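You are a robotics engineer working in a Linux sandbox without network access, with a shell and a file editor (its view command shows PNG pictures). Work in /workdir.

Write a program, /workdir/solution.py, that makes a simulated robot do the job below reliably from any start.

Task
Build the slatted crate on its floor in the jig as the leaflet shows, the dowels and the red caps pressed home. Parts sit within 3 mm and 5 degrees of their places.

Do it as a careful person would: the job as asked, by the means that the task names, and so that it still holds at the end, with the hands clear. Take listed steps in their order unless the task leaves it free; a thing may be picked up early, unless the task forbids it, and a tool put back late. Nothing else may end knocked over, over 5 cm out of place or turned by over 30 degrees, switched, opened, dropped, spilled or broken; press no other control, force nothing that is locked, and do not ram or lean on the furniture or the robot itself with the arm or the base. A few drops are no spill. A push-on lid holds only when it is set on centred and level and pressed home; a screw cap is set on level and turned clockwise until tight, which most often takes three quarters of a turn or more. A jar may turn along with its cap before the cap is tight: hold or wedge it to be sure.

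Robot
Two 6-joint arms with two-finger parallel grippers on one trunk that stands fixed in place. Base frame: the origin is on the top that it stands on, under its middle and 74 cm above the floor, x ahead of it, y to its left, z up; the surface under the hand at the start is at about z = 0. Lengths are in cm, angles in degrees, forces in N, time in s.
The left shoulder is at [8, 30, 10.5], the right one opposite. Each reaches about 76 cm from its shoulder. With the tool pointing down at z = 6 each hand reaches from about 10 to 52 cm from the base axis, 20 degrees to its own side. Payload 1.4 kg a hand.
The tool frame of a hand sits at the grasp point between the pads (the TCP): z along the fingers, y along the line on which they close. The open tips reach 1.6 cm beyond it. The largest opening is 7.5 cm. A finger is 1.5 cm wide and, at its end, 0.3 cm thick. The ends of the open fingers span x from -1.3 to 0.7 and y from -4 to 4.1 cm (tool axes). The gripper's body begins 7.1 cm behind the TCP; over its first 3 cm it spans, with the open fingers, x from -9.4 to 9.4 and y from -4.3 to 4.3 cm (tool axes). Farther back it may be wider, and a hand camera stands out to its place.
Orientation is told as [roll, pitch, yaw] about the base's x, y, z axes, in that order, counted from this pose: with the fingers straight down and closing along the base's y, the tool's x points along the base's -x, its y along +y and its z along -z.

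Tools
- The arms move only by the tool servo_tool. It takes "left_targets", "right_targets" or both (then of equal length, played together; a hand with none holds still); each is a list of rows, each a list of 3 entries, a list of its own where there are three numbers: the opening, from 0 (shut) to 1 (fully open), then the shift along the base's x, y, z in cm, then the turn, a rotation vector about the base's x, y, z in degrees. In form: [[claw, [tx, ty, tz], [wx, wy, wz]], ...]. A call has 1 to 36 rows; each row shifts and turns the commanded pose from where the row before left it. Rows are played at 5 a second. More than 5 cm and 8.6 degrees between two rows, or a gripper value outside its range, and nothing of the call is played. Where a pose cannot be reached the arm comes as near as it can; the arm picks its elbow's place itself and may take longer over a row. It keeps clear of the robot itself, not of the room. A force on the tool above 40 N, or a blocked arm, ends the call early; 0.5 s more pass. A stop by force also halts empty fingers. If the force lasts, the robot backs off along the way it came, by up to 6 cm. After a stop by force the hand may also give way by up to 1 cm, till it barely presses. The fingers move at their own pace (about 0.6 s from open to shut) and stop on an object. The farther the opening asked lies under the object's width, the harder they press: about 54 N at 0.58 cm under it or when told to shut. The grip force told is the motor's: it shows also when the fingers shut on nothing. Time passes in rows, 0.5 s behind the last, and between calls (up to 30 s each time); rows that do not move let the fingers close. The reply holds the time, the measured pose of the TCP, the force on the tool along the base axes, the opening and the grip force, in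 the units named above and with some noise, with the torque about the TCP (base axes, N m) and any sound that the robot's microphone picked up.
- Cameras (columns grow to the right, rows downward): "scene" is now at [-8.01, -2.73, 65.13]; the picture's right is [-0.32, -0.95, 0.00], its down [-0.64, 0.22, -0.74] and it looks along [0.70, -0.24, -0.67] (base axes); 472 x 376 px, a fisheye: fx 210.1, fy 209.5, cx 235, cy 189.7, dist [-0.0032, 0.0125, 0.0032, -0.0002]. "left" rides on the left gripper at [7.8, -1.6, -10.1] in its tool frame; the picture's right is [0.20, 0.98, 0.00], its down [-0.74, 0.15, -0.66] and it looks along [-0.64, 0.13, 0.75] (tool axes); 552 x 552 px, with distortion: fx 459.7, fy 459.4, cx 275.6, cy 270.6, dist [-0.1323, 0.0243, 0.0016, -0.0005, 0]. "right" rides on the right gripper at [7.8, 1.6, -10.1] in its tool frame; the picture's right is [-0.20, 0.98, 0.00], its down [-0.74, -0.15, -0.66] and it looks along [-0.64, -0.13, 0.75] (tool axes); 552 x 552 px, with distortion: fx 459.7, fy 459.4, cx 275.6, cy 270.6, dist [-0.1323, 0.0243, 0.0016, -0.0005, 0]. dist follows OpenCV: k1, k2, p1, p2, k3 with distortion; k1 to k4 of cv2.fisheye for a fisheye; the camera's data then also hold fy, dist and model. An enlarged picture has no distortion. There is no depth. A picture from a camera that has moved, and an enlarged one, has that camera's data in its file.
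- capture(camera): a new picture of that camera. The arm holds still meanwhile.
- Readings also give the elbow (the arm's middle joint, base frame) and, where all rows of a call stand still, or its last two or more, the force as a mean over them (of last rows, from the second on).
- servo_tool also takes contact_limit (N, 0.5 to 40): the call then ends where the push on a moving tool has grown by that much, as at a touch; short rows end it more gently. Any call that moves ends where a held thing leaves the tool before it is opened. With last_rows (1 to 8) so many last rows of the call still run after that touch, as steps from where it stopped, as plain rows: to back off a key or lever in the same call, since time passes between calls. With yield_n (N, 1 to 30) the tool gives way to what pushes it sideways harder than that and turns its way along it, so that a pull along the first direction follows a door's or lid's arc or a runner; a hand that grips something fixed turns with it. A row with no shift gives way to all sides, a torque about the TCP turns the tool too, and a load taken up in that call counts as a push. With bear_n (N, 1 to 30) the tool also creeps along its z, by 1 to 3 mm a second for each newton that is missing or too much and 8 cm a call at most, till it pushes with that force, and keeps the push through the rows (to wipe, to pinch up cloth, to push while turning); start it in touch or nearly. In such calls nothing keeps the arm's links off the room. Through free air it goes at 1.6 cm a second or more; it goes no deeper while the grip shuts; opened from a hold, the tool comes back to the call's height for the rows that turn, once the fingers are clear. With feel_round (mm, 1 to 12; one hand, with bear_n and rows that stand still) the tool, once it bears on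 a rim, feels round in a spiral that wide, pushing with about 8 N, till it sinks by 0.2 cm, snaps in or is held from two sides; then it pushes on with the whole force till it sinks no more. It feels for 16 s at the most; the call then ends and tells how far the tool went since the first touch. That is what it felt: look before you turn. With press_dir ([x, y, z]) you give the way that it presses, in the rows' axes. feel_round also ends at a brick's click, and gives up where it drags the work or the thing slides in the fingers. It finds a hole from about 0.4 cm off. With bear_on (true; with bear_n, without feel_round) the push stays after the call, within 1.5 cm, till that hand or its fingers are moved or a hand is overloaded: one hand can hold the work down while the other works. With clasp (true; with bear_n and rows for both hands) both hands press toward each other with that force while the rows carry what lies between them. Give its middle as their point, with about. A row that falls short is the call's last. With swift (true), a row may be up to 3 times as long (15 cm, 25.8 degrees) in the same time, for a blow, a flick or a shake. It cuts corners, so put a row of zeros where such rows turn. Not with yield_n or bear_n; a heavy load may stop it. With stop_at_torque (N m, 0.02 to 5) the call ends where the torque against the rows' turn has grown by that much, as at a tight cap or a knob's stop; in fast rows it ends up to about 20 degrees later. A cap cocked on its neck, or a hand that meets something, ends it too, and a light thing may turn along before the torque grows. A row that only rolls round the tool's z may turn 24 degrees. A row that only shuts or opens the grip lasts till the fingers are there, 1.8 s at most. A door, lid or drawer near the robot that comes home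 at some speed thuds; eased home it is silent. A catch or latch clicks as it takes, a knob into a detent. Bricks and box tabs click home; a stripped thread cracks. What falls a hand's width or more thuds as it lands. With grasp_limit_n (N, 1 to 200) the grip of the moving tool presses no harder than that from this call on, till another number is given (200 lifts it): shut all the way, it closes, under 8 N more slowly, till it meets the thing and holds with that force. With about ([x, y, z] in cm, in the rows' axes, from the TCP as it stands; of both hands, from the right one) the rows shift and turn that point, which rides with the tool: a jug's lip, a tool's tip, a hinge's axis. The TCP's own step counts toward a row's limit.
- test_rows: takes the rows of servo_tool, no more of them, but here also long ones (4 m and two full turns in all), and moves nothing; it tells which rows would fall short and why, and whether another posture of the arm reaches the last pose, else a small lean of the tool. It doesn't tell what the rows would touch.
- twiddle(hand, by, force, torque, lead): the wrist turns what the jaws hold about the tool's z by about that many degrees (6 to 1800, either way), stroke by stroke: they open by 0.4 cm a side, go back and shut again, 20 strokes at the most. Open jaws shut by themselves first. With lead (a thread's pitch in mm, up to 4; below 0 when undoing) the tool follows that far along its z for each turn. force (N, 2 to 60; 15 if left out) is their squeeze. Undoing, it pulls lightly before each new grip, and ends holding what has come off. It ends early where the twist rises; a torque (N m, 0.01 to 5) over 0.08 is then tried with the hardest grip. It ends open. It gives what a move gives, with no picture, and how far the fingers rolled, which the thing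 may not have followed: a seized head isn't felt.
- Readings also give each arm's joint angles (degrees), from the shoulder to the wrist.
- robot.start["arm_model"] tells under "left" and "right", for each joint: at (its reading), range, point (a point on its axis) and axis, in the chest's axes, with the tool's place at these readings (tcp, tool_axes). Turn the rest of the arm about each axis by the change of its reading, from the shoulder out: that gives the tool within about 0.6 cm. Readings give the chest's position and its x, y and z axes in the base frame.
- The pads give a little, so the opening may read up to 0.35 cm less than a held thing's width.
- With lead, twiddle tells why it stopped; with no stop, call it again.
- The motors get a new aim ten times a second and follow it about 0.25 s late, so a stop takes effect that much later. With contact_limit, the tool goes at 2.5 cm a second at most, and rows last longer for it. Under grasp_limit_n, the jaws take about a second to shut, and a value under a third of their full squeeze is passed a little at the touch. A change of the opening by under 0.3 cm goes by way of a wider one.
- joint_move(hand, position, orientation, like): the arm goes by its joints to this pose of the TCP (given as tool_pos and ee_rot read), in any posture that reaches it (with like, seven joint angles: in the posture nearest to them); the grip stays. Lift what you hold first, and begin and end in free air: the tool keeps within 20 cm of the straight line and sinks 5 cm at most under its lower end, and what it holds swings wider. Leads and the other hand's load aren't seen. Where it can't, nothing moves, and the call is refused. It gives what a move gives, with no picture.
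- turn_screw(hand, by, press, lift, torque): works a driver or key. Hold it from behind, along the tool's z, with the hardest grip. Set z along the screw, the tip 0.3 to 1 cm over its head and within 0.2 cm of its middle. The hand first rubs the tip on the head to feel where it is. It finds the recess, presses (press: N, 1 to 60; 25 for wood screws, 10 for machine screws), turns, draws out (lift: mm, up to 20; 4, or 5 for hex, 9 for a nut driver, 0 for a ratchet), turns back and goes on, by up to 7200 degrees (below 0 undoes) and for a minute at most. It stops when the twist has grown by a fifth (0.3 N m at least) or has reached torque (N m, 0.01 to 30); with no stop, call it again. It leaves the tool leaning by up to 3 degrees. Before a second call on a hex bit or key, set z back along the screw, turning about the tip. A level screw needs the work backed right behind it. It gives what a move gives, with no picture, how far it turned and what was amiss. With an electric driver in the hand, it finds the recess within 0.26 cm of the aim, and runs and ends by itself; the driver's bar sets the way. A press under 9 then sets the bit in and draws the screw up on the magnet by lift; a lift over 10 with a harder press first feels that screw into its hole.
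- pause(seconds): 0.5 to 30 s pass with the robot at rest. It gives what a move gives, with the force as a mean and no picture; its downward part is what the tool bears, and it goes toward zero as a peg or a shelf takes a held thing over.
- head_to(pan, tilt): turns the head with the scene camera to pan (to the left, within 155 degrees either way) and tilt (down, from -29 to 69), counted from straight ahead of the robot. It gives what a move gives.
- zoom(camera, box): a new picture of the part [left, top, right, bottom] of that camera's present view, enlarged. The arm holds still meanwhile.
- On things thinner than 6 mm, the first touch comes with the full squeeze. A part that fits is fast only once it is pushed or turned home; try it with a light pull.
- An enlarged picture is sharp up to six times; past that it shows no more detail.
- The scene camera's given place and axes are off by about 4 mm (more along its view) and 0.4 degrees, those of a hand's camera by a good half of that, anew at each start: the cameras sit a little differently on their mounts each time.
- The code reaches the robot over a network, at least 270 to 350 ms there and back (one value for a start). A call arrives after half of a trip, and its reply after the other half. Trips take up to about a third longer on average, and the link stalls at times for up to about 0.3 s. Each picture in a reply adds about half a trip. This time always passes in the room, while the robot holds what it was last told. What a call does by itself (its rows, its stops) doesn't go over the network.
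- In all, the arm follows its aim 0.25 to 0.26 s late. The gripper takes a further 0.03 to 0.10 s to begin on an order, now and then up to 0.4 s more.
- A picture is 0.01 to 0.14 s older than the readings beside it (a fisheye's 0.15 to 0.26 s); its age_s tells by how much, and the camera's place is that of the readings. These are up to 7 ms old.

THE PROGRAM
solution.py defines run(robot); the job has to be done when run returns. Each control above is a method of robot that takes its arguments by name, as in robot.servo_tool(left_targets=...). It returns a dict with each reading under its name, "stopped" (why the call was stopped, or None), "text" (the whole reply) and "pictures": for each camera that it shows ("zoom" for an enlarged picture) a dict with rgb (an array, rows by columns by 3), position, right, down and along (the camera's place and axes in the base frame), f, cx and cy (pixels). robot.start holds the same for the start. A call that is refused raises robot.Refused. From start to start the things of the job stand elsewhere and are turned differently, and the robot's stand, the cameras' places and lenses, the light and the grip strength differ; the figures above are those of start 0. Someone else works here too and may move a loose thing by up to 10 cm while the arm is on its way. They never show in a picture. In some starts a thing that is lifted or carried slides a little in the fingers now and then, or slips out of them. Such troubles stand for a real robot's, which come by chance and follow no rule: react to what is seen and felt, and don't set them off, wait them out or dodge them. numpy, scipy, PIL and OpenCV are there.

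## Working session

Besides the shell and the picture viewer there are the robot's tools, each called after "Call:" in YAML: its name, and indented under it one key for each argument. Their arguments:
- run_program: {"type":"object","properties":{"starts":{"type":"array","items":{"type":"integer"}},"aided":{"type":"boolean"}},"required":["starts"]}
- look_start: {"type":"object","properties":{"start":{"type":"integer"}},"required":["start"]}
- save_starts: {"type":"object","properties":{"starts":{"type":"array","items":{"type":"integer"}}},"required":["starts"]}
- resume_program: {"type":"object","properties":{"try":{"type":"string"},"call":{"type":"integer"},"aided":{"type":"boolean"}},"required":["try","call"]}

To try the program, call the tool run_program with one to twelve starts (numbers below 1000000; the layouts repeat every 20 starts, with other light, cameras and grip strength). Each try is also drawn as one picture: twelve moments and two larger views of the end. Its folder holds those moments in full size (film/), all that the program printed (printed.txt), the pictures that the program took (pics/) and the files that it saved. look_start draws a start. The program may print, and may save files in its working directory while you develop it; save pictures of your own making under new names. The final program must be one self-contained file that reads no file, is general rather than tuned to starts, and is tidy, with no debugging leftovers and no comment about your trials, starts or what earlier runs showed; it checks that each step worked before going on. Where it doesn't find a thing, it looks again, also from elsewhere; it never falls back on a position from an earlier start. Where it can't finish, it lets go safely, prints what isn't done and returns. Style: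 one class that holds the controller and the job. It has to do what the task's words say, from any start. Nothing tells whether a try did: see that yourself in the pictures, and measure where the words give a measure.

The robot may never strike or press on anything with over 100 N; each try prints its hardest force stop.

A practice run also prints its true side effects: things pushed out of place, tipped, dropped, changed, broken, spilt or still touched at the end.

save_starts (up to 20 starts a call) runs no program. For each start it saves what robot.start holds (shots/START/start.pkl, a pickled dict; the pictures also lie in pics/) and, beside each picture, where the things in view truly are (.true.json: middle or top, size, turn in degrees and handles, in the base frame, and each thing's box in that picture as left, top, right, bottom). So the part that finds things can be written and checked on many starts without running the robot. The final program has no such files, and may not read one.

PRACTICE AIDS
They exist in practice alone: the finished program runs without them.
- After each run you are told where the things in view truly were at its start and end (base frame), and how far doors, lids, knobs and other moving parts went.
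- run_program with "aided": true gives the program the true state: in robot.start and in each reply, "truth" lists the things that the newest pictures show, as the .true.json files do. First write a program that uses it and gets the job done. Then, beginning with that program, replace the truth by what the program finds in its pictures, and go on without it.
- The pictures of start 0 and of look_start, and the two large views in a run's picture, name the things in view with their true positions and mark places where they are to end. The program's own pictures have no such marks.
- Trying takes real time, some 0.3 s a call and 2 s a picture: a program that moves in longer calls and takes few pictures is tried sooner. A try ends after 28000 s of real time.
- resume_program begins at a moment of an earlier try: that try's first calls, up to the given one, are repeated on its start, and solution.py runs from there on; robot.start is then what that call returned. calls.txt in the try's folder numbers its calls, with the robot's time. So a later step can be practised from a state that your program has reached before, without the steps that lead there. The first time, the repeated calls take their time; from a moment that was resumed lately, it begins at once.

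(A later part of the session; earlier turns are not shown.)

```bash
cd /workdir && cat src/p_job.py src/z_dev.py src/e_grips.py
```

```text
    # ------------------------------------------------------------ fitting the parts

    def on_floor(self, point):
        return carry(self.floor.T, point)

    def dowel_top(self, socket):
        return carry(self.where(self.dowels[socket]), DOWEL_LENGTH * EZ)

    def disturb(self, sockets, lean):
        """After a touch the floor may have shifted in the jig, and these dowels may lean otherwise."""
        self.loosen(self.floor, (0.03, 0.03, 0), (0, 0, 0.15 * DEG))
        for socket, dowel in self.dowels.items():
            angle = lean if socket in sockets else lean / 2
            self.loosen(dowel, 0, (angle, angle, 0))
        for thing in self.things:
            if thing.parent is self.floor and thing.shape.reach:
                shift = 0.02 + lean * thing.T[2, 3] / 2
                self.loosen(thing, (shift, shift, 0), (0, 0, shift / thing.shape.reach))

    def bring(self, arm, goal, points):
        """Carries the load over its goal and posts the other hand to watch these points; returns the pose chosen."""
        thing = arm.load
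        place = self.plan_place(arm, thing.shape, inverse(thing.T), goal, self.obstacles())
        if place is None:
            raise RuntimeError(f"the hold on the {thing.shape.name} doesn't serve")
        postures = [joints_for(arm, shifted(place[1], rise * EZ) @ inverse(thing.T)) for rise in goal.rises]
        self.make_way(arm, postures)
        self.travel(arm, postures[0])
        self.watcher = self.arms[OTHER[arm.hand]]
        if not self.post(self.watcher, points, (24, 30, 37, 46), (12, 22, 34), heading(points.mean(0) + 9 * EX)):
            self.watcher = None
        self.loosen_load(arm, 0.1, DEG)
        self.watch(arm)
        return place[1]

    def watch(self, arm):
        """Sees the load and the work under it with every camera that is in place."""
        self.study(self.check_load(arm), arm.load)
        if self.watcher:
            self.study(self.hand_view(self.watcher))
        self.study(self.scene_view((2 * self.where(arm.load)[:3, 3] + self.on_floor(5 * EZ)) / 3, 15))

    def line_up(self, arm, wanted, point):
        """Steers and watches in turn until the load has the pose wanted(), with most care for one point of it."""
        load = arm.load
        for attempt in range(6):
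            step = as_step(inverse(self.where(load)) @ wanted())
            if size(step[:3]) > 0.5 or size(step[3:]) > 1.3 * DEG:
                self.glide(arm, wanted() @ inverse(load.T), 0.5)
            self.settle(arm, carry(load.T, point), carry(wanted(), point))
            self.say("  settled", (carry(self.where(load), point) - carry(wanted(), point)) * 10)  #DEV
            self.watch(arm)
            miss = carry(self.where(load), point) - carry(wanted(), point)
            tilt = turn_vector((inverse(self.where(load)) @ wanted())[:3, :3])
            self.say("  line_up", miss * 10, tilt / DEG)  #DEV
            if size(miss * [1, 1, 0.4]) < 0.09 + 0.01 * attempt and size(tilt) < 1.7 * DEG:
                self.settle(arm, carry(load.T, point), carry(wanted(), point), 0.06)
                return
        raise RuntimeError(f"the {load.shape.name} won't line up")

    def feed(self, arm, point, target):
        """Feeds a point of the load down to a target just below; True if nothing held it back."""
        grasped, before = carry(arm.load.T, point), self.reading[arm.hand + "_wrist_force"][2]
        self.nudge(arm, grasped, target, 0)
        behind = carry(self.where(arm), grasped) - target
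        self.say("  feed", behind * 10, before, self.reading[arm.hand + "_wrist_force"])  #DEV
        return behind[2] < 0.25

    def lower(self, arm, depth):
        """Feeds the load straight down; returns how far it stayed behind."""
        T = shifted(self.where(arm), -depth * EZ)
        self.glide(arm, T, 0.25, 0)
        self.say("  lower", round(depth, 2), (self.where(arm) - T)[:3, 3] * 10, self.reading[arm.hand + "_wrist_force"])  #DEV
        return self.where(arm)[2, 3] - T[2, 3]

    def press(self, arm):
        """Pushes the load down harder and harder, each joint giving its share, until it snaps in. Then eases off."""
        hand, told, start = arm.hand, arm.told, arm.q.copy()
        links = link_poses(told, start)
        lever = levers(arm, links, links[6][:3, 3])
        sinking = joints_for(told, shifted(links[6], -0.1 * EZ)) - start
        lag = arm.bias + FRICTION_LAG * np.clip(sinking / (0.1 * DEG), -1, 1)
        snapped, rest = False, start
        for force in (12, 17, 21, 25, 29, 33):
            snapped = "snap" in self.play(arm, [tool_pose(told, rest + lag + force * lever / STIFFNESS)])
            sunk = links[6][2, 3] - tool_pose(told, arm.q)[2, 3]
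            rest = start + sinking * sunk / 0.1
            self.say("  press", force, snapped, (tool_pose(told, arm.q) - links[6])[:3, 3] * 10, self.reading[hand + "_wrist_force"], (arm.q - rest) / DEG)  #DEV
            if snapped or sunk > 1.2:
                break
        self.play(arm, [tool_pose(told, rest + arm.bias)])
        return snapped

    def socket_goal(self, socket):
        return Record(T=pose(p=self.on_floor(SOCKETS[socket])), rises=(1.2, -DOWEL_DEPTH - 0.3))

    def stand_dowel(self, arm, socket):
        """Slides the held dowel into a socket of the floor, as far as it goes without force."""
        goal = self.socket_goal(socket)
        self.bring(arm, goal, goal.T[:3, 3] + lattice((-1.5, -1.5, 0), (1.5, 1.5, 6), 3))
        for _ in range(3):
            T = self.where(arm.load)
            self.line_up(arm, lambda: upright(T, self.on_floor(SOCKETS[socket] + HOVER * EZ)), ORIGIN)
            if self.feed(arm, ORIGIN, self.on_floor(SOCKETS[socket] - 0.5 * EZ)):
                self.study(self.check_load(arm), arm.load)
                foot = carry(inverse(self.floor.T), self.where(arm.load)[:3, 3]) - SOCKETS[socket]
                if foot[2] < -0.2 and size(foot[:2]) < 0.3:
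                    self.lower(arm, DOWEL_DEPTH - SNAP_TRAVEL - 0.05 + foot[2])
                    return
            self.glide(arm, shifted(self.where(arm), 0.8 * EZ), 0.4, learn=0)
            self.disturb([], 0)
            self.loosen_load(arm, 0.1, 2 * DEG)
            self.watch(arm)
        raise RuntimeError("the dowel won't go into its hole")

    def leave_dowel(self, arm, socket, depth):
        """Sets the held dowel upright in its socket, lets go, and sees that it stands."""
        dowel = arm.load
        self.disturb([], 0)
        self.loosen_load(arm, 0.15, 2 * DEG)
        self.watch(arm)
        foot = self.on_floor(SOCKETS[socket] - depth * EZ)
        T = upright(self.where(dowel), foot)
        self.glide(arm, shifted(T, (self.where(dowel)[2, 3] - foot[2]) * EZ) @ inverse(dowel.T), 0.3, learn=0)
        self.release(arm, self.floor, T, (0.03, 0.03, 0.03 if dowel.fitted else 0.1), (1.5 * DEG, 1.5 * DEG, 0))
        self.withdraw(arm)
        self.disturb([], 0)
        self.study(self.hand_view(arm))

    def fit_dowel(self, socket):
        """Gets a dowel into this socket, by way of another socket if no arm reaches both, and presses it home."""
        goal = self.socket_goal(socket)
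        for _ in range(5):
            spare = self.loose("dowel")
            holder = next((arm for arm in self.arms.values() if arm.load), None)
            standing = [dowel for dowel in spare if dowel.parent is self.floor]
            there = [dowel for dowel in standing if size(dowel.T[:2, 3] - SOCKETS[socket, :2]) < 1]
            target, plan = socket, Record(arm=holder, thing=holder.load) if holder else self.plan_fetch(there or standing or spare, goal)
            if plan is None and not standing:
                free = [k for k in range(len(SOCKETS)) if k not in self.dowels and k != socket]
                plans = [(k, self.plan_fetch(spare, self.socket_goal(k))) for k in free]
                target, plan = min(plans + [(socket, None)], key=lambda entry: entry[1].cost if entry[1] else 99)
            if plan is None:
                raise RuntimeError("no dowel can be brought to its hole")
            arm, dowel = plan.arm, plan.thing
            if not holder:
                self.pick(plan, lift=not there)
            if not there:
                self.stand_dowel(arm, target)
            if target == socket and (there or self.where(arm)[2, 2] < -math.cos(23 * DEG)):
                dowel.fitted = self.press(arm)
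            if dowel.fitted:
                self.dowels[socket] = dowel
            self.leave_dowel(arm, target, DOWEL_DEPTH - (0 if dowel.fitted else SNAP_TRAVEL))
            if dowel.fitted:
                return
        raise RuntimeError("the dowel won't snap in")

    def fit_bar(self, kind, sockets, layer):
        """Threads a bar on two dowels, one end after the other, sets them upright with it and lets it down."""
        shape = SHAPES[kind]
        mouths = self.on_floor(SOCKETS[list(sockets)] + DOWEL_TOP * EZ)
        depth = DOWEL_TOP - layer * SLAT_THICK
        goal = Record(T=bar_pose(shape, *mouths, 1), rises=(1.2, -min(2.0, depth - 0.1)))
        arm = self.fetch(kind, goal)
        bar = arm.load
        self.study(self.scene_view(self.on_floor(6 * EZ), 16))
        over = self.bring(arm, goal, (mouths[:, None] + lattice((-1, -1, -3), (1, 1, 2), 2.5)).reshape(-1, 3))
        ends = np.sign((mouths - over[:3, 3]) @ over[:3, 0])
        self.thread(arm, dict(zip(ends, sockets)))
        level = bar_pose(shape, *self.on_floor(SOCKETS[list(sockets)] + DOWEL_TOP * EZ), ends[0])
        balls, sunk = self.obstacles(), min(1.0, depth - 0.1)
        self.glide(arm, shifted(level, -sunk * EZ) @ inverse(bar.T), 0.3, 0)
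        while sunk + 0.5 < min(depth, LOWEST_HOLD) and self.posture(
                arm, shifted(level, -(sunk + 0.5) * EZ) @ inverse(bar.T), (2.4, 3.4), balls, 0.4) is not None:
            sunk += 0.5
        self.glide(arm, shifted(level, -sunk * EZ) @ inverse(bar.T), 0.6, learn=0)
        bar.fitted = True
        self.release(arm, self.floor, shifted(level, -depth * EZ), (0.08, 0.08, 0.02), (0.002, 0.002, 0.4 * DEG))
        self.withdraw(arm)
        self.disturb(sockets, DEG)
        self.study(self.hand_view(self.watcher or arm))

    def thread(self, arm, socket_at):
        """Gets the tops of two dowels into the holes of the held bar; socket_at names the socket for each end."""
        bar, shape = arm.load, arm.load.shape

        def hole(end):
            return np.array([end * shape.reach, 0, -SLAT_THICK / 2])

        def tilted(end, here, there):
            return bar_pose(shape, self.dowel_top(socket_at[end]) + here * EZ,
                            self.dowel_top(socket_at[-end]) + there * EZ, end)

        def entered(end):
            miss = carry(self.where(bar), hole(end)) - self.dowel_top(socket_at[end])
            self.say("  entered", end, miss * 10)  #DEV
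            return miss[2] < -0.2 and size(miss[:2]) < 0.3

        def ease(end):
            q = joints_for(arm, tilted(end, HOVER, RAISED) @ inverse(bar.T))
            return -9 if q is None else min(joint_room(q), 6 * DEG) - carry(bar.T, hole(end))[0] * 1e-4

        first = max(socket_at, key=ease)
        for _ in range(4):
            self.line_up(arm, lambda: tilted(first, HOVER, RAISED), hole(first))
            self.feed(arm, hole(first), self.dowel_top(socket_at[first]) - BITE * EZ)
            self.disturb([socket_at[first]], 0.4 * DEG)
            self.loosen_load(arm, 0.03, 1.5 * DEG)
            self.study(self.check_load(arm), bar)
            if entered(first):
                self.disturb([socket_at[first]], 0.4 * DEG)
                self.loosen(self.dowels[socket_at[first]], 0, (1.5 * DEG, 1.5 * DEG, 0))
                self.line_up(arm, lambda: tilted(-first, HOVER, -BITE), hole(-first))
                self.feed(arm, hole(-first), self.dowel_top(socket_at[-first]) - BITE * EZ)
                self.disturb(socket_at.values(), 0.5 * DEG)
                self.loosen_load(arm, 0.03, 1.5 * DEG)
                self.watch(arm)
                if entered(first) and entered(-first):
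                    return
            self.glide(arm, shifted(self.where(arm), (BITE + 0.7) * EZ), 0.3, learn=0)
            self.disturb(socket_at.values(), DEG)
            self.loosen_load(arm, 0.1, 2 * DEG)
            self.watch(arm)
        raise RuntimeError(f"the {shape.name} won't go on its dowels")

    def fit_cap(self, socket):
        """Sets a cap on its dowel and presses it home."""
        dowel = self.dowels[socket]
        goal = Record(T=pose(p=self.dowel_top(socket)), rises=(1.2, 0.15 - CAP_DEPTH))
        arm = self.fetch("cap", goal)
        cap = arm.load
        self.bring(arm, goal, goal.T[:3, 3] + lattice((-1.5, -1.5, -1), (1.5, 1.5, 1.5), 1.5))
        for _ in range(4):
            T = self.where(cap)
            self.line_up(arm, lambda: upright(T, self.dowel_top(socket) + HOVER * EZ), ORIGIN)
            if self.feed(arm, ORIGIN, self.dowel_top(socket) - 0.55 * EZ):
                self.lower(arm, self.where(cap)[2, 3] - self.dowel_top(socket)[2] + CAP_DEPTH - SNAP_TRAVEL)
                break
            self.glide(arm, shifted(self.where(arm), 0.8 * EZ), 0.4, learn=0)
            self.disturb([socket], 0.5 * DEG)
            self.loosen_load(arm, 0.1, 3 * DEG)
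            self.watch(arm)
        else:
            raise RuntimeError("the cap won't go on its dowel")
        if not (self.press(arm) or self.press(arm)):
            raise RuntimeError("the cap won't snap on")
        cap.fitted, self.caps[socket] = True, cap
        T = self.where(cap)
        self.glide(arm, shifted(self.where(arm), (self.on_floor(SOCKETS[socket]) - T[:3, 3]) * [1, 1, 0]), 0.3, learn=0)
        self.release(arm, dowel, self.where(dowel) @ pose(p=(DOWEL_LENGTH - CAP_DEPTH) * EZ), 0.03, 0.5 * DEG)
        self.withdraw(arm)
        self.disturb([socket], DEG)
        self.study(self.hand_view(arm))

    # ------------------------------------------------------------ the job

    def steps(self):
        """The leaflet's steps: what to call, with which arguments, and how many parts are fitted after it."""
        rack = np.mean([dowel.T[:3, 3] for dowel in self.loose("dowel")], 0)
        near = FOOT[self.nearest_arms(rack)[0].hand]
        order = sorted(range(len(SOCKETS)), key=lambda k: -size(self.on_floor(SOCKETS[k]) - near))
        steps = [("a dowel", self.fit_dowel, (k,)) for k in order]
        for layer, kind in enumerate(LAYERS):
            sides = SHORT_SIDES if layer % 2 else LONG_SIDES
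            steps += [(f"a {kind} bar of layer {layer + 1}", self.fit_bar, (kind, side, layer)) for side in sides]
        return steps + [("a cap", self.fit_cap, (k,)) for k in range(len(SOCKETS))]

    def build(self):
        self.survey()
        self.todo = self.steps()
        self.work()

    def work(self):
        setbacks = 0
        while self.todo and setbacks < 6:
            name, step, arguments = self.todo[0]
            try:
                self.recover()
                step(*arguments)
                self.todo.pop(0)
                setbacks = 0
            except RuntimeError as setback:
                self.setback(setback)  #DEV
                setbacks += 1
        for arm in self.arms.values():
            self.park(arm)
        self.study(self.scene_view(self.on_floor(6 * EZ), 16))


def run(robot):
    CrateBuilder(robot).build()


import pickle, time, traceback, os, sys
KIND={'long drilled slat':'long','short drilled slat':'short','green slat':'green','crate handle':'handle','corner dowel':'dowel','dowel cap':'cap'}
RESUME=None
STOP_AFTER=99
class Dev(CrateBuilder):
    def __init__(self,robot,out='log.txt'):
        self.n=0; self.log=[]; self.moves=[]; self.views=[]; self.out=open(out,'w') if isinstance(out,str) else out; self.t0=time.time(); self.truth=None; self.npic=0
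        self.log.append((0,'start',{},self.strip(robot.start),None)); self.robot=robot
        if not RESUME: super().__init__(robot)
    def strip(self,r):
        r=dict(r); r['pictures']={c:{k:v for k,v in p.items() if k!='rgb'} for c,p in r.get('pictures',{}).items()}; return r
    def say(self,*a):
        with np.printoptions(precision=1,suppress=True,linewidth=220): print(self.n,*a,file=self.out); self.out.flush()
    def ask(self,control,**kw):
        r=super().ask(control,**kw); self.n+=1; self.log.append((self.n,control,kw,self.strip(r),None)); self.npic+=len(r.get('pictures',{}))
        if r.get('pictures'): self.truth=r.get('truth')
        extra=[l for l in r['text'].split('\n') if l and not l.startswith(('left_','right_','time_s','chest','head pan','left joints allow','right joints allow','taken')) and 'times; it has' not in l]
        if extra: self.say('   !',extra)
        return r
    def adopt(self,picture,camera):
        v=super().adopt(picture,camera); v.n=self.n; v.truth=self.truth; v.name=camera.parent.hand or 'scene'; self.views.append((self.n,self.npic-1,v.name,v.fits)); return v
    def errors(self,truth):
        o=[]; E={}
        for t in self.things:
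            c=carry(self.where(t),(t.shape.hull.min(0)+t.shape.hull.max(0))/2); C=[c-x['centre'] for x in truth or [] if KIND.get(x['name'])==t.shape.name]
            if C and size(min(C,key=size))<2.5: E[id(t)]=(t,min(C,key=size))
        return E
    def study(self,view,*done):
        super().study(view,*done); E=self.errors(view.truth); ix={id(t):i for i,t in enumerate(self.things)}
        self.say('    v',view.n,view.name[0],' '.join(f"{t.shape.name[0]}{ix.get(id(t),'?')}:{f.support*100:.0f}"+(f"/{f.surprise:.0f}" if f.surprise>8 else '')+('' if s else f'X{len(f.marks)}') for t,Y,f,s in view.fits),'|',' '.join(f"{t.shape.name[0]}{ix[id(t)]}{np.round(e*10).astype(int).tolist()}".replace(' ','') for t,e in E.values() if t.parent is not None and (t.parent.hand or not t.shape.reach)))
        return view
    def snapshot(self):
        d={k:v for k,v in self.__dict__.items() if k not in('robot','out','log','moves','views','t0','n','npic','todo','truth')}
        d['reading']=self.strip(self.reading); d['cache']={}; d['chart']=None; d['album']=[]; d['todo']=[(a,b.__name__,c) for a,b,c in self.todo]
        w=self.head.wide_view; self.head.wide_view=Record(**{**w.__dict__,'rgb':np.zeros(w.rgb.shape[:2]+(0,)),'cache':{}})
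        S=[t.shape for t in self.things]
        for t in self.things: t.shape=t.shape.name
        s=pickle.dumps(d); self.head.wide_view=w
        for t,x in zip(self.things,S): t.shape=x
        return s
    def restore(self,s):
        d=pickle.loads(s); d['todo']=[(a,getattr(self,b),c) for a,b,c in d['todo']]; self.__dict__.update(d)
        for t in self.things: t.shape=SHAPES[t.shape]
        for a in self.arms.values(): a.__dict__.setdefault('bias',np.zeros(6)); a.__dict__.setdefault('width',0); self.__dict__.setdefault('lost',[])
    def save(self):
        pickle.dump(self.log,open('log.pkl','wb')); pickle.dump(self.moves,open('moves.pkl','wb'))
        pickle.dump([(n,k,c,[(t.shape.name,Y@small(f.step),f.marks[:,:3].astype(np.float32),f.hits.astype(np.float16),s,Y) for t,Y,f,s in F]) for n,k,c,F in self.views],open('views.pkl','wb'))
    def setback(self,e):
        self.say('SETBACK',e,'@',' '.join(x.name for x in traceback.extract_tb(e.__traceback__)[1:] if x.name!='g')); self.checkpoint(); self.save()
    def checkpoint(self):
        open(f'state{self.n}.pkl','wb').write(self.snapshot())
def _wrap(name,fmt=None,cp=False):
    f=getattr(CrateBuilder,name)
    def g(self,*a,**k):
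        if cp:
            self.checkpoint()
            if 20-len(self.todo)>=STOP_AFTER: raise KeyboardInterrupt
        if fmt: self.say(name,*fmt(self,*a))
        t=time.time(); r=f(self,*a,**k)
        if not fmt and time.time()-t>4: self.say('   slow',name,round(time.time()-t))
        return r
    g.__name__=name; setattr(Dev,name,g)
for _n in ('fit_dowel','fit_bar','fit_cap'): _wrap(_n,lambda s,*a:(a,'=== t',s.reading['time_s'],'real',round(time.time()-s.t0)),True)
_wrap('pick',lambda s,p,*a:(p.arm.hand,p.thing.shape.name,s.where(p.thing)[:3,3],'cost',round(p.cost,1),'gap',p.gap,'at',(inverse(s.where(p.thing))@p.grasp)[:3,3],'pitch/roll',np.degrees(np.arcsin(-p.grasp[2,:2])),'q',np.round(joints_for(p.arm,p.grasp)/DEG)))
for _n in ('set_down','stand_dowel','thread'): _wrap(_n,lambda s,a,*r:(a.hand,))
_wrap('locate',lambda s,k,T:(k,T[:3,3]))
for _n in ('route','plan_fetch','viewpoint','guess_poses','enter_best'): _wrap(_n)
def run(robot):
    d=Dev(robot); msg='done'
    try:
        if RESUME:
            import base64,zlib; d.restore(zlib.decompress(base64.b64decode(RESUME))); d.work()
        else: d.build()
    except BaseException as e: d.say(traceback.format_exc()); msg='FAIL '+repr(e)
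    finally: d.save()
    print(msg,'calls',d.n,'pics',d.npic,'real',round(time.time()-d.t0),'cpu',round(time.process_time()),'left',len(getattr(d,'todo',[])))

# ---------------------------------------------------------------- ways to hold the parts
# A hold is the pose of the tool in the frame of the part.

TIP_CLEARANCE = 0.3
PRESS_PITCH = 10.4 * DEG                                          # a push straight down then runs through the wrist


def skimming(T, gap, level):
    """The tool pose moved up or down until its lowest fingertip is just clear of a level."""
    return shifted(T, (level + TIP_CLEARANCE - carry(T, gripper("left", gap).tips)[:, 2].min()) * EZ)


def width_of(shape):
    return 2 * shape.hull[:, 1].max()


def holds(shape):
    """The holds of a part, each with its cost, the best first."""
    found = []
    for pitch in np.array([-25, -15, -5, 3, 10, 15, 20, 25, 30, 35, 40]) * DEG:
        cost = abs(pitch - PRESS_PITCH) / (20 * DEG)
        if shape.name == "dowel":
            found += [(2 * cost + extra, aimed((0, 0, height), 0, pitch)) for extra, height in ((0, 8.2), (0.7, 10.3))]
        elif shape.name == "cap":
            found.append((2 * cost, skimming(aimed((-math.sin(pitch), 0, 0), 0, pitch), 2.4, 0.1)))
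        else:
            for along in np.arange(-shape.reach, shape.reach + 1, 2):
                T = skimming(aimed((along - math.sin(pitch), 0, 0), 0, pitch), 2.4, -SLAT_THICK / 2)
                found.append((cost + (along / 3.5) ** 2, T))
    return sorted(found, key=lambda entry: entry[0])


def alike(shape, T):
    """The poses in which a part looks the same as in this one."""
    count = 2 if shape.reach else 24
    return [T @ hinge(2, 2 * math.pi * k / count) for k in range(count)]


def grasps(shape, T, hold, skews):
    """Tool poses, with their costs, from which the fingers close to about this hold.

    A bar may be taken with the tool rolled or skewed; it then turns between the closing pads.
    """
    found = [(0.0, U @ hold) for U in alike(shape, T)]
    if shape.reach:
        for U, roll, skew in itertools.product(alike(shape, T), (-17, -12, -6, 6, 12, 17), skews):
            lean = hinge(2, skew * DEG, hold[:3, 3] + hold[:3, 2]) @ hinge(0, roll * DEG)
            tool = skimming(lean @ pose(hold[:3, :3], -hold[:3, 2]), 7.0 if skew else 3.6, -SLAT_THICK / 2)
            found.append((abs(roll) / 6 + abs(skew) / 6, U @ tool))
    return found


def strain(q):
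    """The cost of a posture near the joints' stops or with a twisted wrist."""
    return max(0.0, 1.2 - joint_room(q) / (6 * DEG)) + abs(q[4] - math.pi / 2) + abs(q[5]) / 2


def bar_pose(shape, here, there, end):
    """The pose of a bar whose hole at this end opens underneath at here, the other toward there."""
    x = unit(here - there) * end
    y = unit(np.cross(EZ, x))
    R = np.array([x, y, np.cross(x, y)]).T
    return pose(R, here - R @ (end * shape.reach, 0, -SLAT_THICK / 2))


def upright(T, p):
    """The pose at p that differs least from T while its z axis points up."""
    axis = np.cross(T[:3, 2], EZ)
    return pose(turn(unit(axis) * math.atan2(size(axis), T[2, 2])) @ T[:3, :3], p)
```

```bash
cd /workdir && cat src/a_geo.py src/b_parts.py
```

```text
"""Builds the slatted crate: four dowels, six layers of slats, four caps.

One Kalman filter holds the errors of the arms and cameras and the poses of all
parts. Each picture corrects it, by fitting the parts' outlines to its edges.
Grasps and paths are planned against that model, and each step is checked by
sight, grip width and sound before the next. Lengths are in cm, angles in radians.
"""
import itertools
import math
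from functools import lru_cache
from types import SimpleNamespace as Record

import cv2
import numpy as np
from scipy import ndimage
from scipy.sparse.csgraph import dijkstra
from scipy.spatial import ConvexHull, KDTree
from scipy.spatial.transform import Rotation

DEG = math.pi / 180
EX, EY, EZ = np.eye(3)
ORIGIN = np.zeros(3)


# ---------------------------------------------------------------- poses

def pose(R=np.eye(3), p=(0, 0, 0)):
    T = np.eye(4)
    T[:3, :3], T[:3, 3] = R, p
    return T


def turn(vector):
    return cv2.Rodrigues(np.asarray(vector, float))[0]


def turn_vector(R):
    return Rotation.from_matrix(R).as_rotvec()


def hinge(axis, angle, p=(0, 0, 0)):
    """The pose at p, turned about the x, y or z axis (0, 1, 2)."""
    T, i, j = np.eye(4), (axis + 1) % 3, (axis + 2) % 3
    T[i, i] = T[j, j] = math.cos(angle)
    T[j, i] = math.sin(angle)
    T[i, j], T[:3, 3] = -T[j, i], p
    return T


def inverse(T):
    return pose(T[:3, :3].T, -T[:3, 3] @ T[:3, :3])


def carry(T, points):
    return np.asarray(points, float) @ T[:3, :3].T + T[:3, 3]


def shifted(T, shift):
    return pose(T[:3, :3], T[:3, 3] + shift)


def small(step):
    """The pose for a shift and a turn vector, given as six numbers."""
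    return pose(turn(step[3:]), step[:3])


def as_step(T):
    return np.r_[T[:3, 3], turn_vector(T[:3, :3])]


def straight(A, B, shift=1.0, angle=4 * DEG):
    """Poses from A (left out) to B, in steps of at most this shift and angle."""
    step = as_step(inverse(A) @ B)
    count = int(max(size(step[:3]) / shift, size(step[3:]) / angle)) + 1
    return [A @ small(step * (k + 1) / count) for k in range(count)]


def twist_map(T):
    """Takes a small step in the frame T to the same step in T's parent frame."""
    A = np.zeros((6, 6))
    A[:3, :3] = A[3:, 3:] = T[:3, :3]
    A[:3, 3:] = np.cross(T[:3, 3], T[:3, :3].T).T
    return A


def size(vectors):
    return np.linalg.norm(vectors, axis=-1)


def unit(vectors):
    return vectors / (size(vectors)[..., None] + 1e-12)


def heading(vector):
    return math.atan2(vector[1], vector[0])


def circle(count):
    angles = np.arange(count) * 2 * math.pi / count
    return np.c_[np.cos(angles), np.sin(angles), np.zeros(count)]


# ---------------------------------------------------------------- solids
# A solid is an array [piece, face, 4] of the planes that bound its convex pieces.

FACES = 8


def corners(low, high):
    return np.array(list(itertools.product(*zip(low, high))), float)


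def lattice(low, high, spacing):
    axes = [np.linspace(a, b, math.ceil((b - a) / spacing - 1e-6) + 1) for a, b in zip(low, high)]
    return np.stack(np.meshgrid(*axes, indexing="ij"), -1).reshape(-1, 3)


def block(low, high, *cuts):
    """A box, less what lies beyond the cuts (each a point and an outward direction)."""
    planes = [np.r_[-axis, a] for axis, a in zip(np.eye(3), low)]
    planes += [np.r_[axis, -b] for axis, b in zip(np.eye(3), high)]
    planes += [np.r_[out, -np.dot(out, point)] / size(out) for point, out in cuts]
    return np.array([planes + planes[:FACES - len(planes)]])


def column(radius, bottom, top):
    sides = np.c_[circle(6), np.full(6, -radius)]
    return np.array([np.r_[sides, [[0, 0, -1, bottom], [0, 0, 1, -top]]]])


def placed(solid, T):
    return solid @ inverse(T)


def beyond(solid, points):
    """How far each point lies outside each plane: [piece, face, point]."""
    flat = solid.reshape(-1, 4)
    return (flat[:, :3] @ points.T + flat[:, 3:]).reshape(len(solid), FACES, len(points))


def clearance(solid, balls):
    """The least gap between a solid and balls (x, y, z, radius)."""
    if not len(balls):
        return 99.0
    return (beyond(solid, balls[:, :3]).max(1).min(0) - balls[:, 3]).min()


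def hidden(solid, eye, points, margin=0.0):
    """Which points the solid, grown by the margin, hides from the eye."""
    if len(points) > 1000:
        return np.concatenate([hidden(solid, eye, some, margin) for some in np.array_split(points, len(points) // 500)])
    at_eye, at_point = beyond(solid, eye[None]) - margin, beyond(solid, points) - margin
    between = (at_eye.max((1, 2)) > 0) & ~((at_eye > 0) & (at_point > 0)).any(1).all(1)
    at_eye, at_point = at_eye[between], at_point[between]
    share = at_eye / (at_eye - at_point + 1e-12)
    enter = np.where(at_eye > 0, np.where(at_point > 0, 2, share), 0).max(1)
    leave = np.where((at_eye <= 0) & (at_point > 0), share, 1).min(1)
    return (enter < leave).any(0)


def grown(solid, margin):
    return solid - np.array([0, 0, 0, margin])


def balls_at(points, radius):
    return np.c_[points, np.broadcast_to(radius, len(points))]


def carry_balls(T, balls):
    return np.c_[carry(T, balls[:, :3]), balls[:, 3]]


# ---------------------------------------------------------------- the arms

SIDE = {"left": 1.0, "right": -1.0}
OTHER = {"left": "right", "right": "left"}
FOOT = {hand: np.array([6.0, 30 * side, 0]) for hand, side in SIDE.items()}
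SHOULDER_OUT, SHOULDER_UP = 2.0, 10.5
UPPER_ARM, FOREARM, FOREARM_BEND, WRIST = 26.4, 25.224, 13.76 * DEG, 7.35
FOREARM_END = FOREARM * np.array([-math.sin(FOREARM_BEND), 0, math.cos(FOREARM_BEND)])
TOOL_TIP = np.array([4.4, 0, 16.675])
JOINT_MIN = np.array([-148, -88, 23, -88, 8, -118]) * DEG
JOINT_MAX = np.array([173, 118, 165, 88, 172, 118]) * DEG
STIFFNESS = np.array([250, 370, 370, 11, 9, 6]) * 100.0        # N cm per radian
FRICTION_LAG = np.array([0.03, 0.14, 0.14, 0.36, 0.4, 0.55]) * DEG
FULL_GAP = 7.5
POINT_DOWN = np.diag([-1.0, 1.0, -1.0, 1.0])
CAMERA_MOUNT = {
    "left": small(np.r_[7.82, -1.61, -10.03, np.array([-34.36, -27.95, 74.66]) * DEG]),
    "right": small(np.r_[7.82, 1.61, -10.03, np.array([-29.51, -36.24, 96.78]) * DEG]),
}
LINK_SOLIDS = [
    block((-4, -4.5, -10.5), (5.5, 4.5, 4)),
    block((-3.3, -3.5, -3), (3.3, 3.5, 29.7)),
    np.r_[block((-9.2, -4.8, -3.5), (3.4, 4.8, 9), ((3.4, 0, 1.5), (1, 0, 1)), ((-9.2, 0, 4), (-1, 0, -1))),
          block((-9, -3.4, 6), (-3, 3.4, 27.5))],
    np.r_[block((-3.2, -3.8, -3.2), (3.2, 3.8, 4.5)), block((-8.3, -3.2, 2), (-2.5, 3.2, 10.4))],
]
PALM_SOLID = np.r_[
    block((-9.7, -4.5, -9.2), (0.8, 4.5, -6.3)),
    placed(column(2.9, -20, -9), pose(p=(-4.4, 0, 0))),
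]
FINGER_SOLID = np.r_[
    block((-7.5, 0, -0.5), (0.65, 0.6, 1.65), ((-0.7, 0, 1.65), (-1, 0, 0.89)), ((0, 0.28, 1.65), (0, 1, 0.15))),
    block((-7.5, 0, -6.3), (0.65, 2, -0.5), ((-0.7, 0, 1.65), (-1, 0, 0.89)), ((0, 0.6, -0.5), (0, 1, 0.29))),
    block((-9.8, 0, -6.3), (-4.5, 2, -3.2), ((-5, 0, -3.2), (-0.38, 0, 1))),
]


def link_poses(arm, q):
    """The frames behind each of the six joints, then the tool's."""
    side = SIDE[arm.hand]
    steps = [
        arm.parent.T @ hinge(2, -side * q[0], SHOULDER_UP * EZ),
        hinge(1, q[1], (SHOULDER_OUT, 0, 0)),
        hinge(1, q[2], (0, 0, UPPER_ARM)),
        hinge(1, q[3], FOREARM_END),
        hinge(0, -side * (q[4] - math.pi / 2), (0, 0, WRIST)),
        hinge(2, -side * q[5]),
        pose(p=TOOL_TIP),
    ]
    return np.array(list(itertools.accumulate(steps, np.matmul)))


def tool_pose(arm, q):
    return link_poses(arm, q)[6]


def joint_twists(arm, links):
    """The step of the tool, in the base frame, per radian of each joint."""
    side = SIDE[arm.hand]
    axes = links[range(6), :3, [2, 1, 1, 1, 0, 2]] * np.array([[-side], [1], [1], [1], [-side], [-side]])
    return np.r_[np.cross(links[:6, :3, 3], axes).T, axes.T]


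def levers(arm, links, point):
    """The torque on each joint per newton that pushes down on the point."""
    twists = joint_twists(arm, links)
    return -(twists[2] + twists[3] * point[1] - twists[4] * point[0])


def joints_for(arm, T):
    """The joint angles for a tool pose; None beyond the arm's length."""
    side, foot = SIDE[arm.hand], arm.parent.T
    R = foot[:3, :3].T @ T[:3, :3]
    x, y, z = (T[:3, 3] - foot[:3, 3]) @ foot[:3, :3] - R @ TOOL_TIP
    swing = math.atan2(y, x)
    R = hinge(2, -swing)[:3, :3] @ R
    pitch = math.atan2(R[0, 2], R[2, 2]) % (2 * math.pi)
    R = hinge(1, -pitch)[:3, :3] @ R
    out = math.hypot(x, y) - SHOULDER_OUT - WRIST * math.sin(pitch)
    up = z - SHOULDER_UP - WRIST * math.cos(pitch)
    cosine = (out * out + up * up - UPPER_ARM ** 2 - FOREARM ** 2) / (2 * UPPER_ARM * FOREARM)
    if abs(cosine) >= 1:
        return None
    elbow = math.acos(cosine)
    shoulder = math.atan2(out, up) - math.atan2(FOREARM * math.sin(elbow), UPPER_ARM + FOREARM * cosine)
    elbow += FOREARM_BEND
    return np.array([-side * swing, shoulder, elbow, pitch - shoulder - elbow,
                     math.pi / 2 - side * math.atan2(-R[1, 2], R[2, 2]), -side * math.atan2(-R[0, 1], R[0, 0])])


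def joint_room(q):
    """The angle that is left to the nearest joint stop."""
    return min((q - JOINT_MIN).min(), (JOINT_MAX - q).min())


def aimed(p, yaw, pitch=0.0, roll=0.0):
    """A tool pose: fingers down, their tips then pitched toward the yaw's heading."""
    return hinge(2, yaw, p) @ hinge(0, roll) @ hinge(1, -pitch) @ POINT_DOWN


@lru_cache(maxsize=None)
def gripper(hand, gap):
    """The hand's solid in the tool frame, and the points of it that can lie lowest."""
    side = -SIDE[hand]
    finger = placed(FINGER_SOLID, pose(p=(0, gap / 2, 0)))
    camera = corners((-1.35, -1.35, -2.7), (1.35, 1.35, 0.05))
    strut = placed(block((1, -0.6, -12.7), (12.5, 0.6, -10.7)), hinge(2, side * 0.137, (-4.4, 0, 0)))
    solid = np.r_[finger, finger * [1, -1, 1, 1], PALM_SOLID, strut,
                  placed(block(camera[0], camera[-1]), CAMERA_MOUNT[hand])]
    tips = corners((-0.7, -gap / 2 - 0.28, 1.65), (0.65, gap / 2 + 0.28, 1.65))[::2]
    wide = max(4.5, gap / 2 + 2)
    bulges = np.r_[corners((-9.8, -wide, -9.2), (0.8, wide, -5.1)), carry(CAMERA_MOUNT[hand], camera)]
    return Record(solid=solid, tips=tips, bulges=bulges)


def arm_solid(links):
    return np.concatenate([placed(solid, T) for solid, T in zip(LINK_SOLIDS, links)])


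def arm_balls(arm, links):
    """Balls that cover an arm: five for its upper arm, then the rest."""
    spans = [(1, (0, 0, 0), (0, 0, 21), 5, 3.7), (2, (0, 0, 0), (-6, 0, 6), 3, 5.5),
             (2, (-6, 0, 10), (-6, 0, 24.5), 5, 4.2), (3, (-6, 0, 7), (0, 0, 7), 3, 4),
             (6, (-4.4, 0, -14), (-4.4, 0, -8), 3, 4), (6, (-7.5, 0, -7), (-1.5, 0, -7), 3, 5.5),
             (6, (-2, 0, -3), (0, 0, 0), 2, 4), (6, (1, 0, -11.5), (8.6, -1.8 * SIDE[arm.hand], -11), 3, 2.3)]
    return np.concatenate([balls_at(carry(links[k], np.linspace(a, b, n)), r) for k, a, b, n, r in spans])


def stand_balls():
    """Balls that cover the arms' base plates and the mast of the scene camera."""
    plates = [lattice((-2.7, -9, 1), (2.7, 9, 1), 1.4) + foot for foot in FOOT.values()]
    columns = [lattice((0, 0, 3), (0, 0, 7), 2) + foot for foot in FOOT.values()]
    return np.r_[balls_at(np.concatenate(plates + [circle(20) * 4.3 + EZ]), 1.1),
                 balls_at(np.concatenate(columns + [np.linspace((0, 0, 3), (-13, 0, 60), 20)]), 3.6)]


# ---------------------------------------------------------------- the kit
# A bar's frame is in the middle of its slat, x along it. The floor's is between
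# its four holes, level with their mouths. Dowels and caps have theirs at the foot.

SLAT_HALF_WIDTH, SLAT_THICK = 1.2, 1.6
DOWEL_LENGTH, DOWEL_RADIUS, DOWEL_DEPTH = 12.4, 0.5, 1.6
CAP_HEIGHT, CAP_RADIUS, CAP_DEPTH = 2.1, 1.2, 1.2
SNAP_TRAVEL = 0.4
FLOOR_TOP, RACK_FOOT, RACK_TOP = 2.8, 0.6, 3.2
DOWEL_TOP = DOWEL_LENGTH - DOWEL_DEPTH
SOCKETS = np.array([[6.0, 10, 0], [6, -10, 0], [-6, 10, 0], [-6, -10, 0]])
LONG_SIDES, SHORT_SIDES = [(0, 1), (2, 3)], [(0, 2), (1, 3)]
EDGE_ROUNDING = np.array([[0.01, 0.01, 0.09], [-0.01, -0.01, -0.01]])
LAYERS = ["long", "short", "green", "short", "long", "handle"]


def edge_marks(a, b, spacing=0.7, inset=0.25):
    """Points along an edge, short of its ends, each with the edge's direction."""
    a, b = np.array(a, float), np.array(b, float)
    along = unit(b - a)
    count = int(np.clip(size(b - a) / spacing, 4, 22))
    return np.c_[np.linspace(a + inset * along, b - inset * along, count), np.tile(along, (count, 1))]


def box_balls(low, high):
    """Points along a box's edges, and balls that fill it."""
    low, high = np.array(low, float), np.array(high, float)
    points = lattice(low, high, 0.81)
    on_edge = (np.isclose(points, low) | np.isclose(points, high)).sum(1) > 1
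    radius = (high - low).min() / 2
    return np.r_[balls_at(points[on_edge], 0.0), balls_at(lattice(low + radius, high - radius, 1.5), radius)]


def box_shape(name, colour, boxes, holes=(), reach=0.0, plain=()):
    """A part made of boxes; holes are (centre, radius, 1 in a top face or -1 in a bottom face)."""
    edges = []
    for low, high in boxes:
        span = np.array([low, high]) + EDGE_ROUNDING
        for axis, first, second in itertools.product(range(3), (0, 1), (0, 1)):
            u, v = (axis + 1) % 3, (axis + 2) % 3
            ends = span.copy()
            ends[:, u], ends[:, v] = span[first, u], span[second, v]
            normals = np.eye(3)[[u, v]] * [[2 * first - 1], [2 * second - 1]]
            edges.append(Record(marks=edge_marks(*ends), normals=normals, widths=(span[1] - span[0])[[v, u]]))
    boxes = list(boxes) + list(plain)
    return Record(name=name, colour=colour, edges=edges, holes=holes, rings=None, reach=reach,
                  solid=np.concatenate([block(*box) for box in boxes]),
                  hull=np.concatenate([corners(*box) for box in boxes]),
                  balls=np.concatenate([box_balls(*box) for box in boxes]))


def bar_shape(name, colour, reach, extra=(), plain=()):
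    half = np.array([reach + 2, SLAT_HALF_WIDTH, SLAT_THICK / 2])
    holes = [(np.array([end * reach, 0, face * half[2]]), 0.54, face) for face in (1, -1) for end in (1, -1)]
    return box_shape(name, colour, [(-half, half), *extra], holes, reach, plain)


def round_shape(name, colour, profile):
    """A turned part, from its radius at each height."""
    rings = np.concatenate([circle(32) * radius + height * EZ for height, radius in profile])
    top, radius = np.max(profile, 0)
    if top > 4 * radius:
        balls = balls_at(lattice((0, 0, 0.4), (0, 0, top - 0.4), 0.4), radius)
    else:
        balls = balls_at(np.r_[rings[::2], rings[::4] * [0.5, 0.5, 1], [[0, 0, 0], [0, 0, top]]], 0.0)
    return Record(name=name, colour=colour, edges=[], holes=(), rings=rings, reach=0.0,
                  solid=column(radius, 0, top), hull=rings[::4], balls=balls)


BATTENS = [((-8, y - 1.2, -1.6), (8, y + 1.2, 0)) for y in (-10, 10)]
SHAPES = {shape.name: shape for shape in [
    bar_shape("long", "wood", 10.0),
    bar_shape("green", "green", 10.0),
    bar_shape("short", "wood", 6.0),
    bar_shape("handle", "brown", 6.0, [((-4, -0.7, 2.6), (4, 0.7, 3.8))],
              [((-4, -0.7, 0.8), (-2.8, 0.7, 2.6)), ((2.8, -0.7, 0.8), (4, 0.7, 2.6))]),
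    round_shape("dowel", "wood", [(0, 0.39), (0.11, DOWEL_RADIUS), (12.29, DOWEL_RADIUS), (DOWEL_LENGTH, 0.39)]),
    round_shape("cap", "red", [(0, CAP_RADIUS), (1.5, CAP_RADIUS), (CAP_HEIGHT, 0.6)]),
    box_shape("floor", "wood", BATTENS, [(socket, 0.52, 1) for socket in SOCKETS],
              plain=[((-8, -12, -2.2), (8, 12, -1.62))]),
]}
JIG_BOXES = [((-10.2, -14.2, -2.8), (10.2, 14.2, -2.25)),
             ((8.2, -8.8, -2.2), (9.8, 8.8, -0.9)), ((-9.8, -8.8, -2.2), (-8.2, 8.8, -0.9)),
             ((-4.5, 12.2, -2.2), (4.5, 13.8, -0.9)), ((-4.5, -13.8, -2.2), (4.5, -12.2, -0.9))]
RACK_BOX, RACK_HOLES = ((-9.6, -1.8, 0), (9.6, 1.8, RACK_TOP)), np.array([-7.5, -2.5, 2.5, 7.5])
FINGER_OUTLINE = [(-1.91, 0, 0), (-0.49, 0, 1.54), (0.62, 0, 1.54), (0.62, 0.28, 1.54), (0.62, 0.55, 0)]


def finger_outline():
    """The edges of the open fingers that their own camera sees against the room."""
    line = np.array(FINGER_OUTLINE) + FULL_GAP / 2 * EY
    return [edge_marks(a * flip, b * flip, 0.25, 0.08)
            for flip in ([1, 1, 1], [1, -1, 1]) for a, b in zip(line, line[1:])]


def outline(shape, eye, focal):
    """The edges of a part that face the eye (in the part's frame), each as rows of point and direction."""
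    if shape.rings is not None:
        return round_outline(shape.rings, eye)
    lines = []
    for edge in shape.edges:
        sight = eye - edge.marks[:, :3]
        pixels = sight @ edge.normals.T * edge.widths * focal / (sight ** 2).sum(1, keepdims=True)
        narrow, wide = pixels.min(1), pixels.max(1)
        lines.append(edge.marks[(wide > 3) & ((narrow < 0) | (narrow > 3.5))])
    for centre, radius, face in shape.holes:
        if unit(eye - centre)[2] * face > 0.3:
            lines.append(np.c_[centre + radius * circle(16), np.cross(EZ, circle(16))])
    return lines


def round_outline(rings, eye):
    sight = unit(rings.mean(0) - eye)
    across = unit(np.cross(sight, EZ + 1e-3 * EX))
    rays = rings - eye
    flat = rays @ np.array([across, np.cross(sight, across)]).T / (rays @ sight)[:, None]
    rim = rings[ConvexHull(flat).vertices]
    lines, ends = [], []
    for a, b in zip(rim, np.roll(rim, -1, 0)):
        if size(b - a) > 1:
            lines.append(edge_marks(a, b, 0.3, 0.15))
        else:
            ends.append(np.r_[(a + b) / 2, unit(b - a)])
    ends = np.array(ends)
    upper = ends[:, 2] > rings[:, 2].max() / 2
    return lines + [ends[upper], ends[~upper]]
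```

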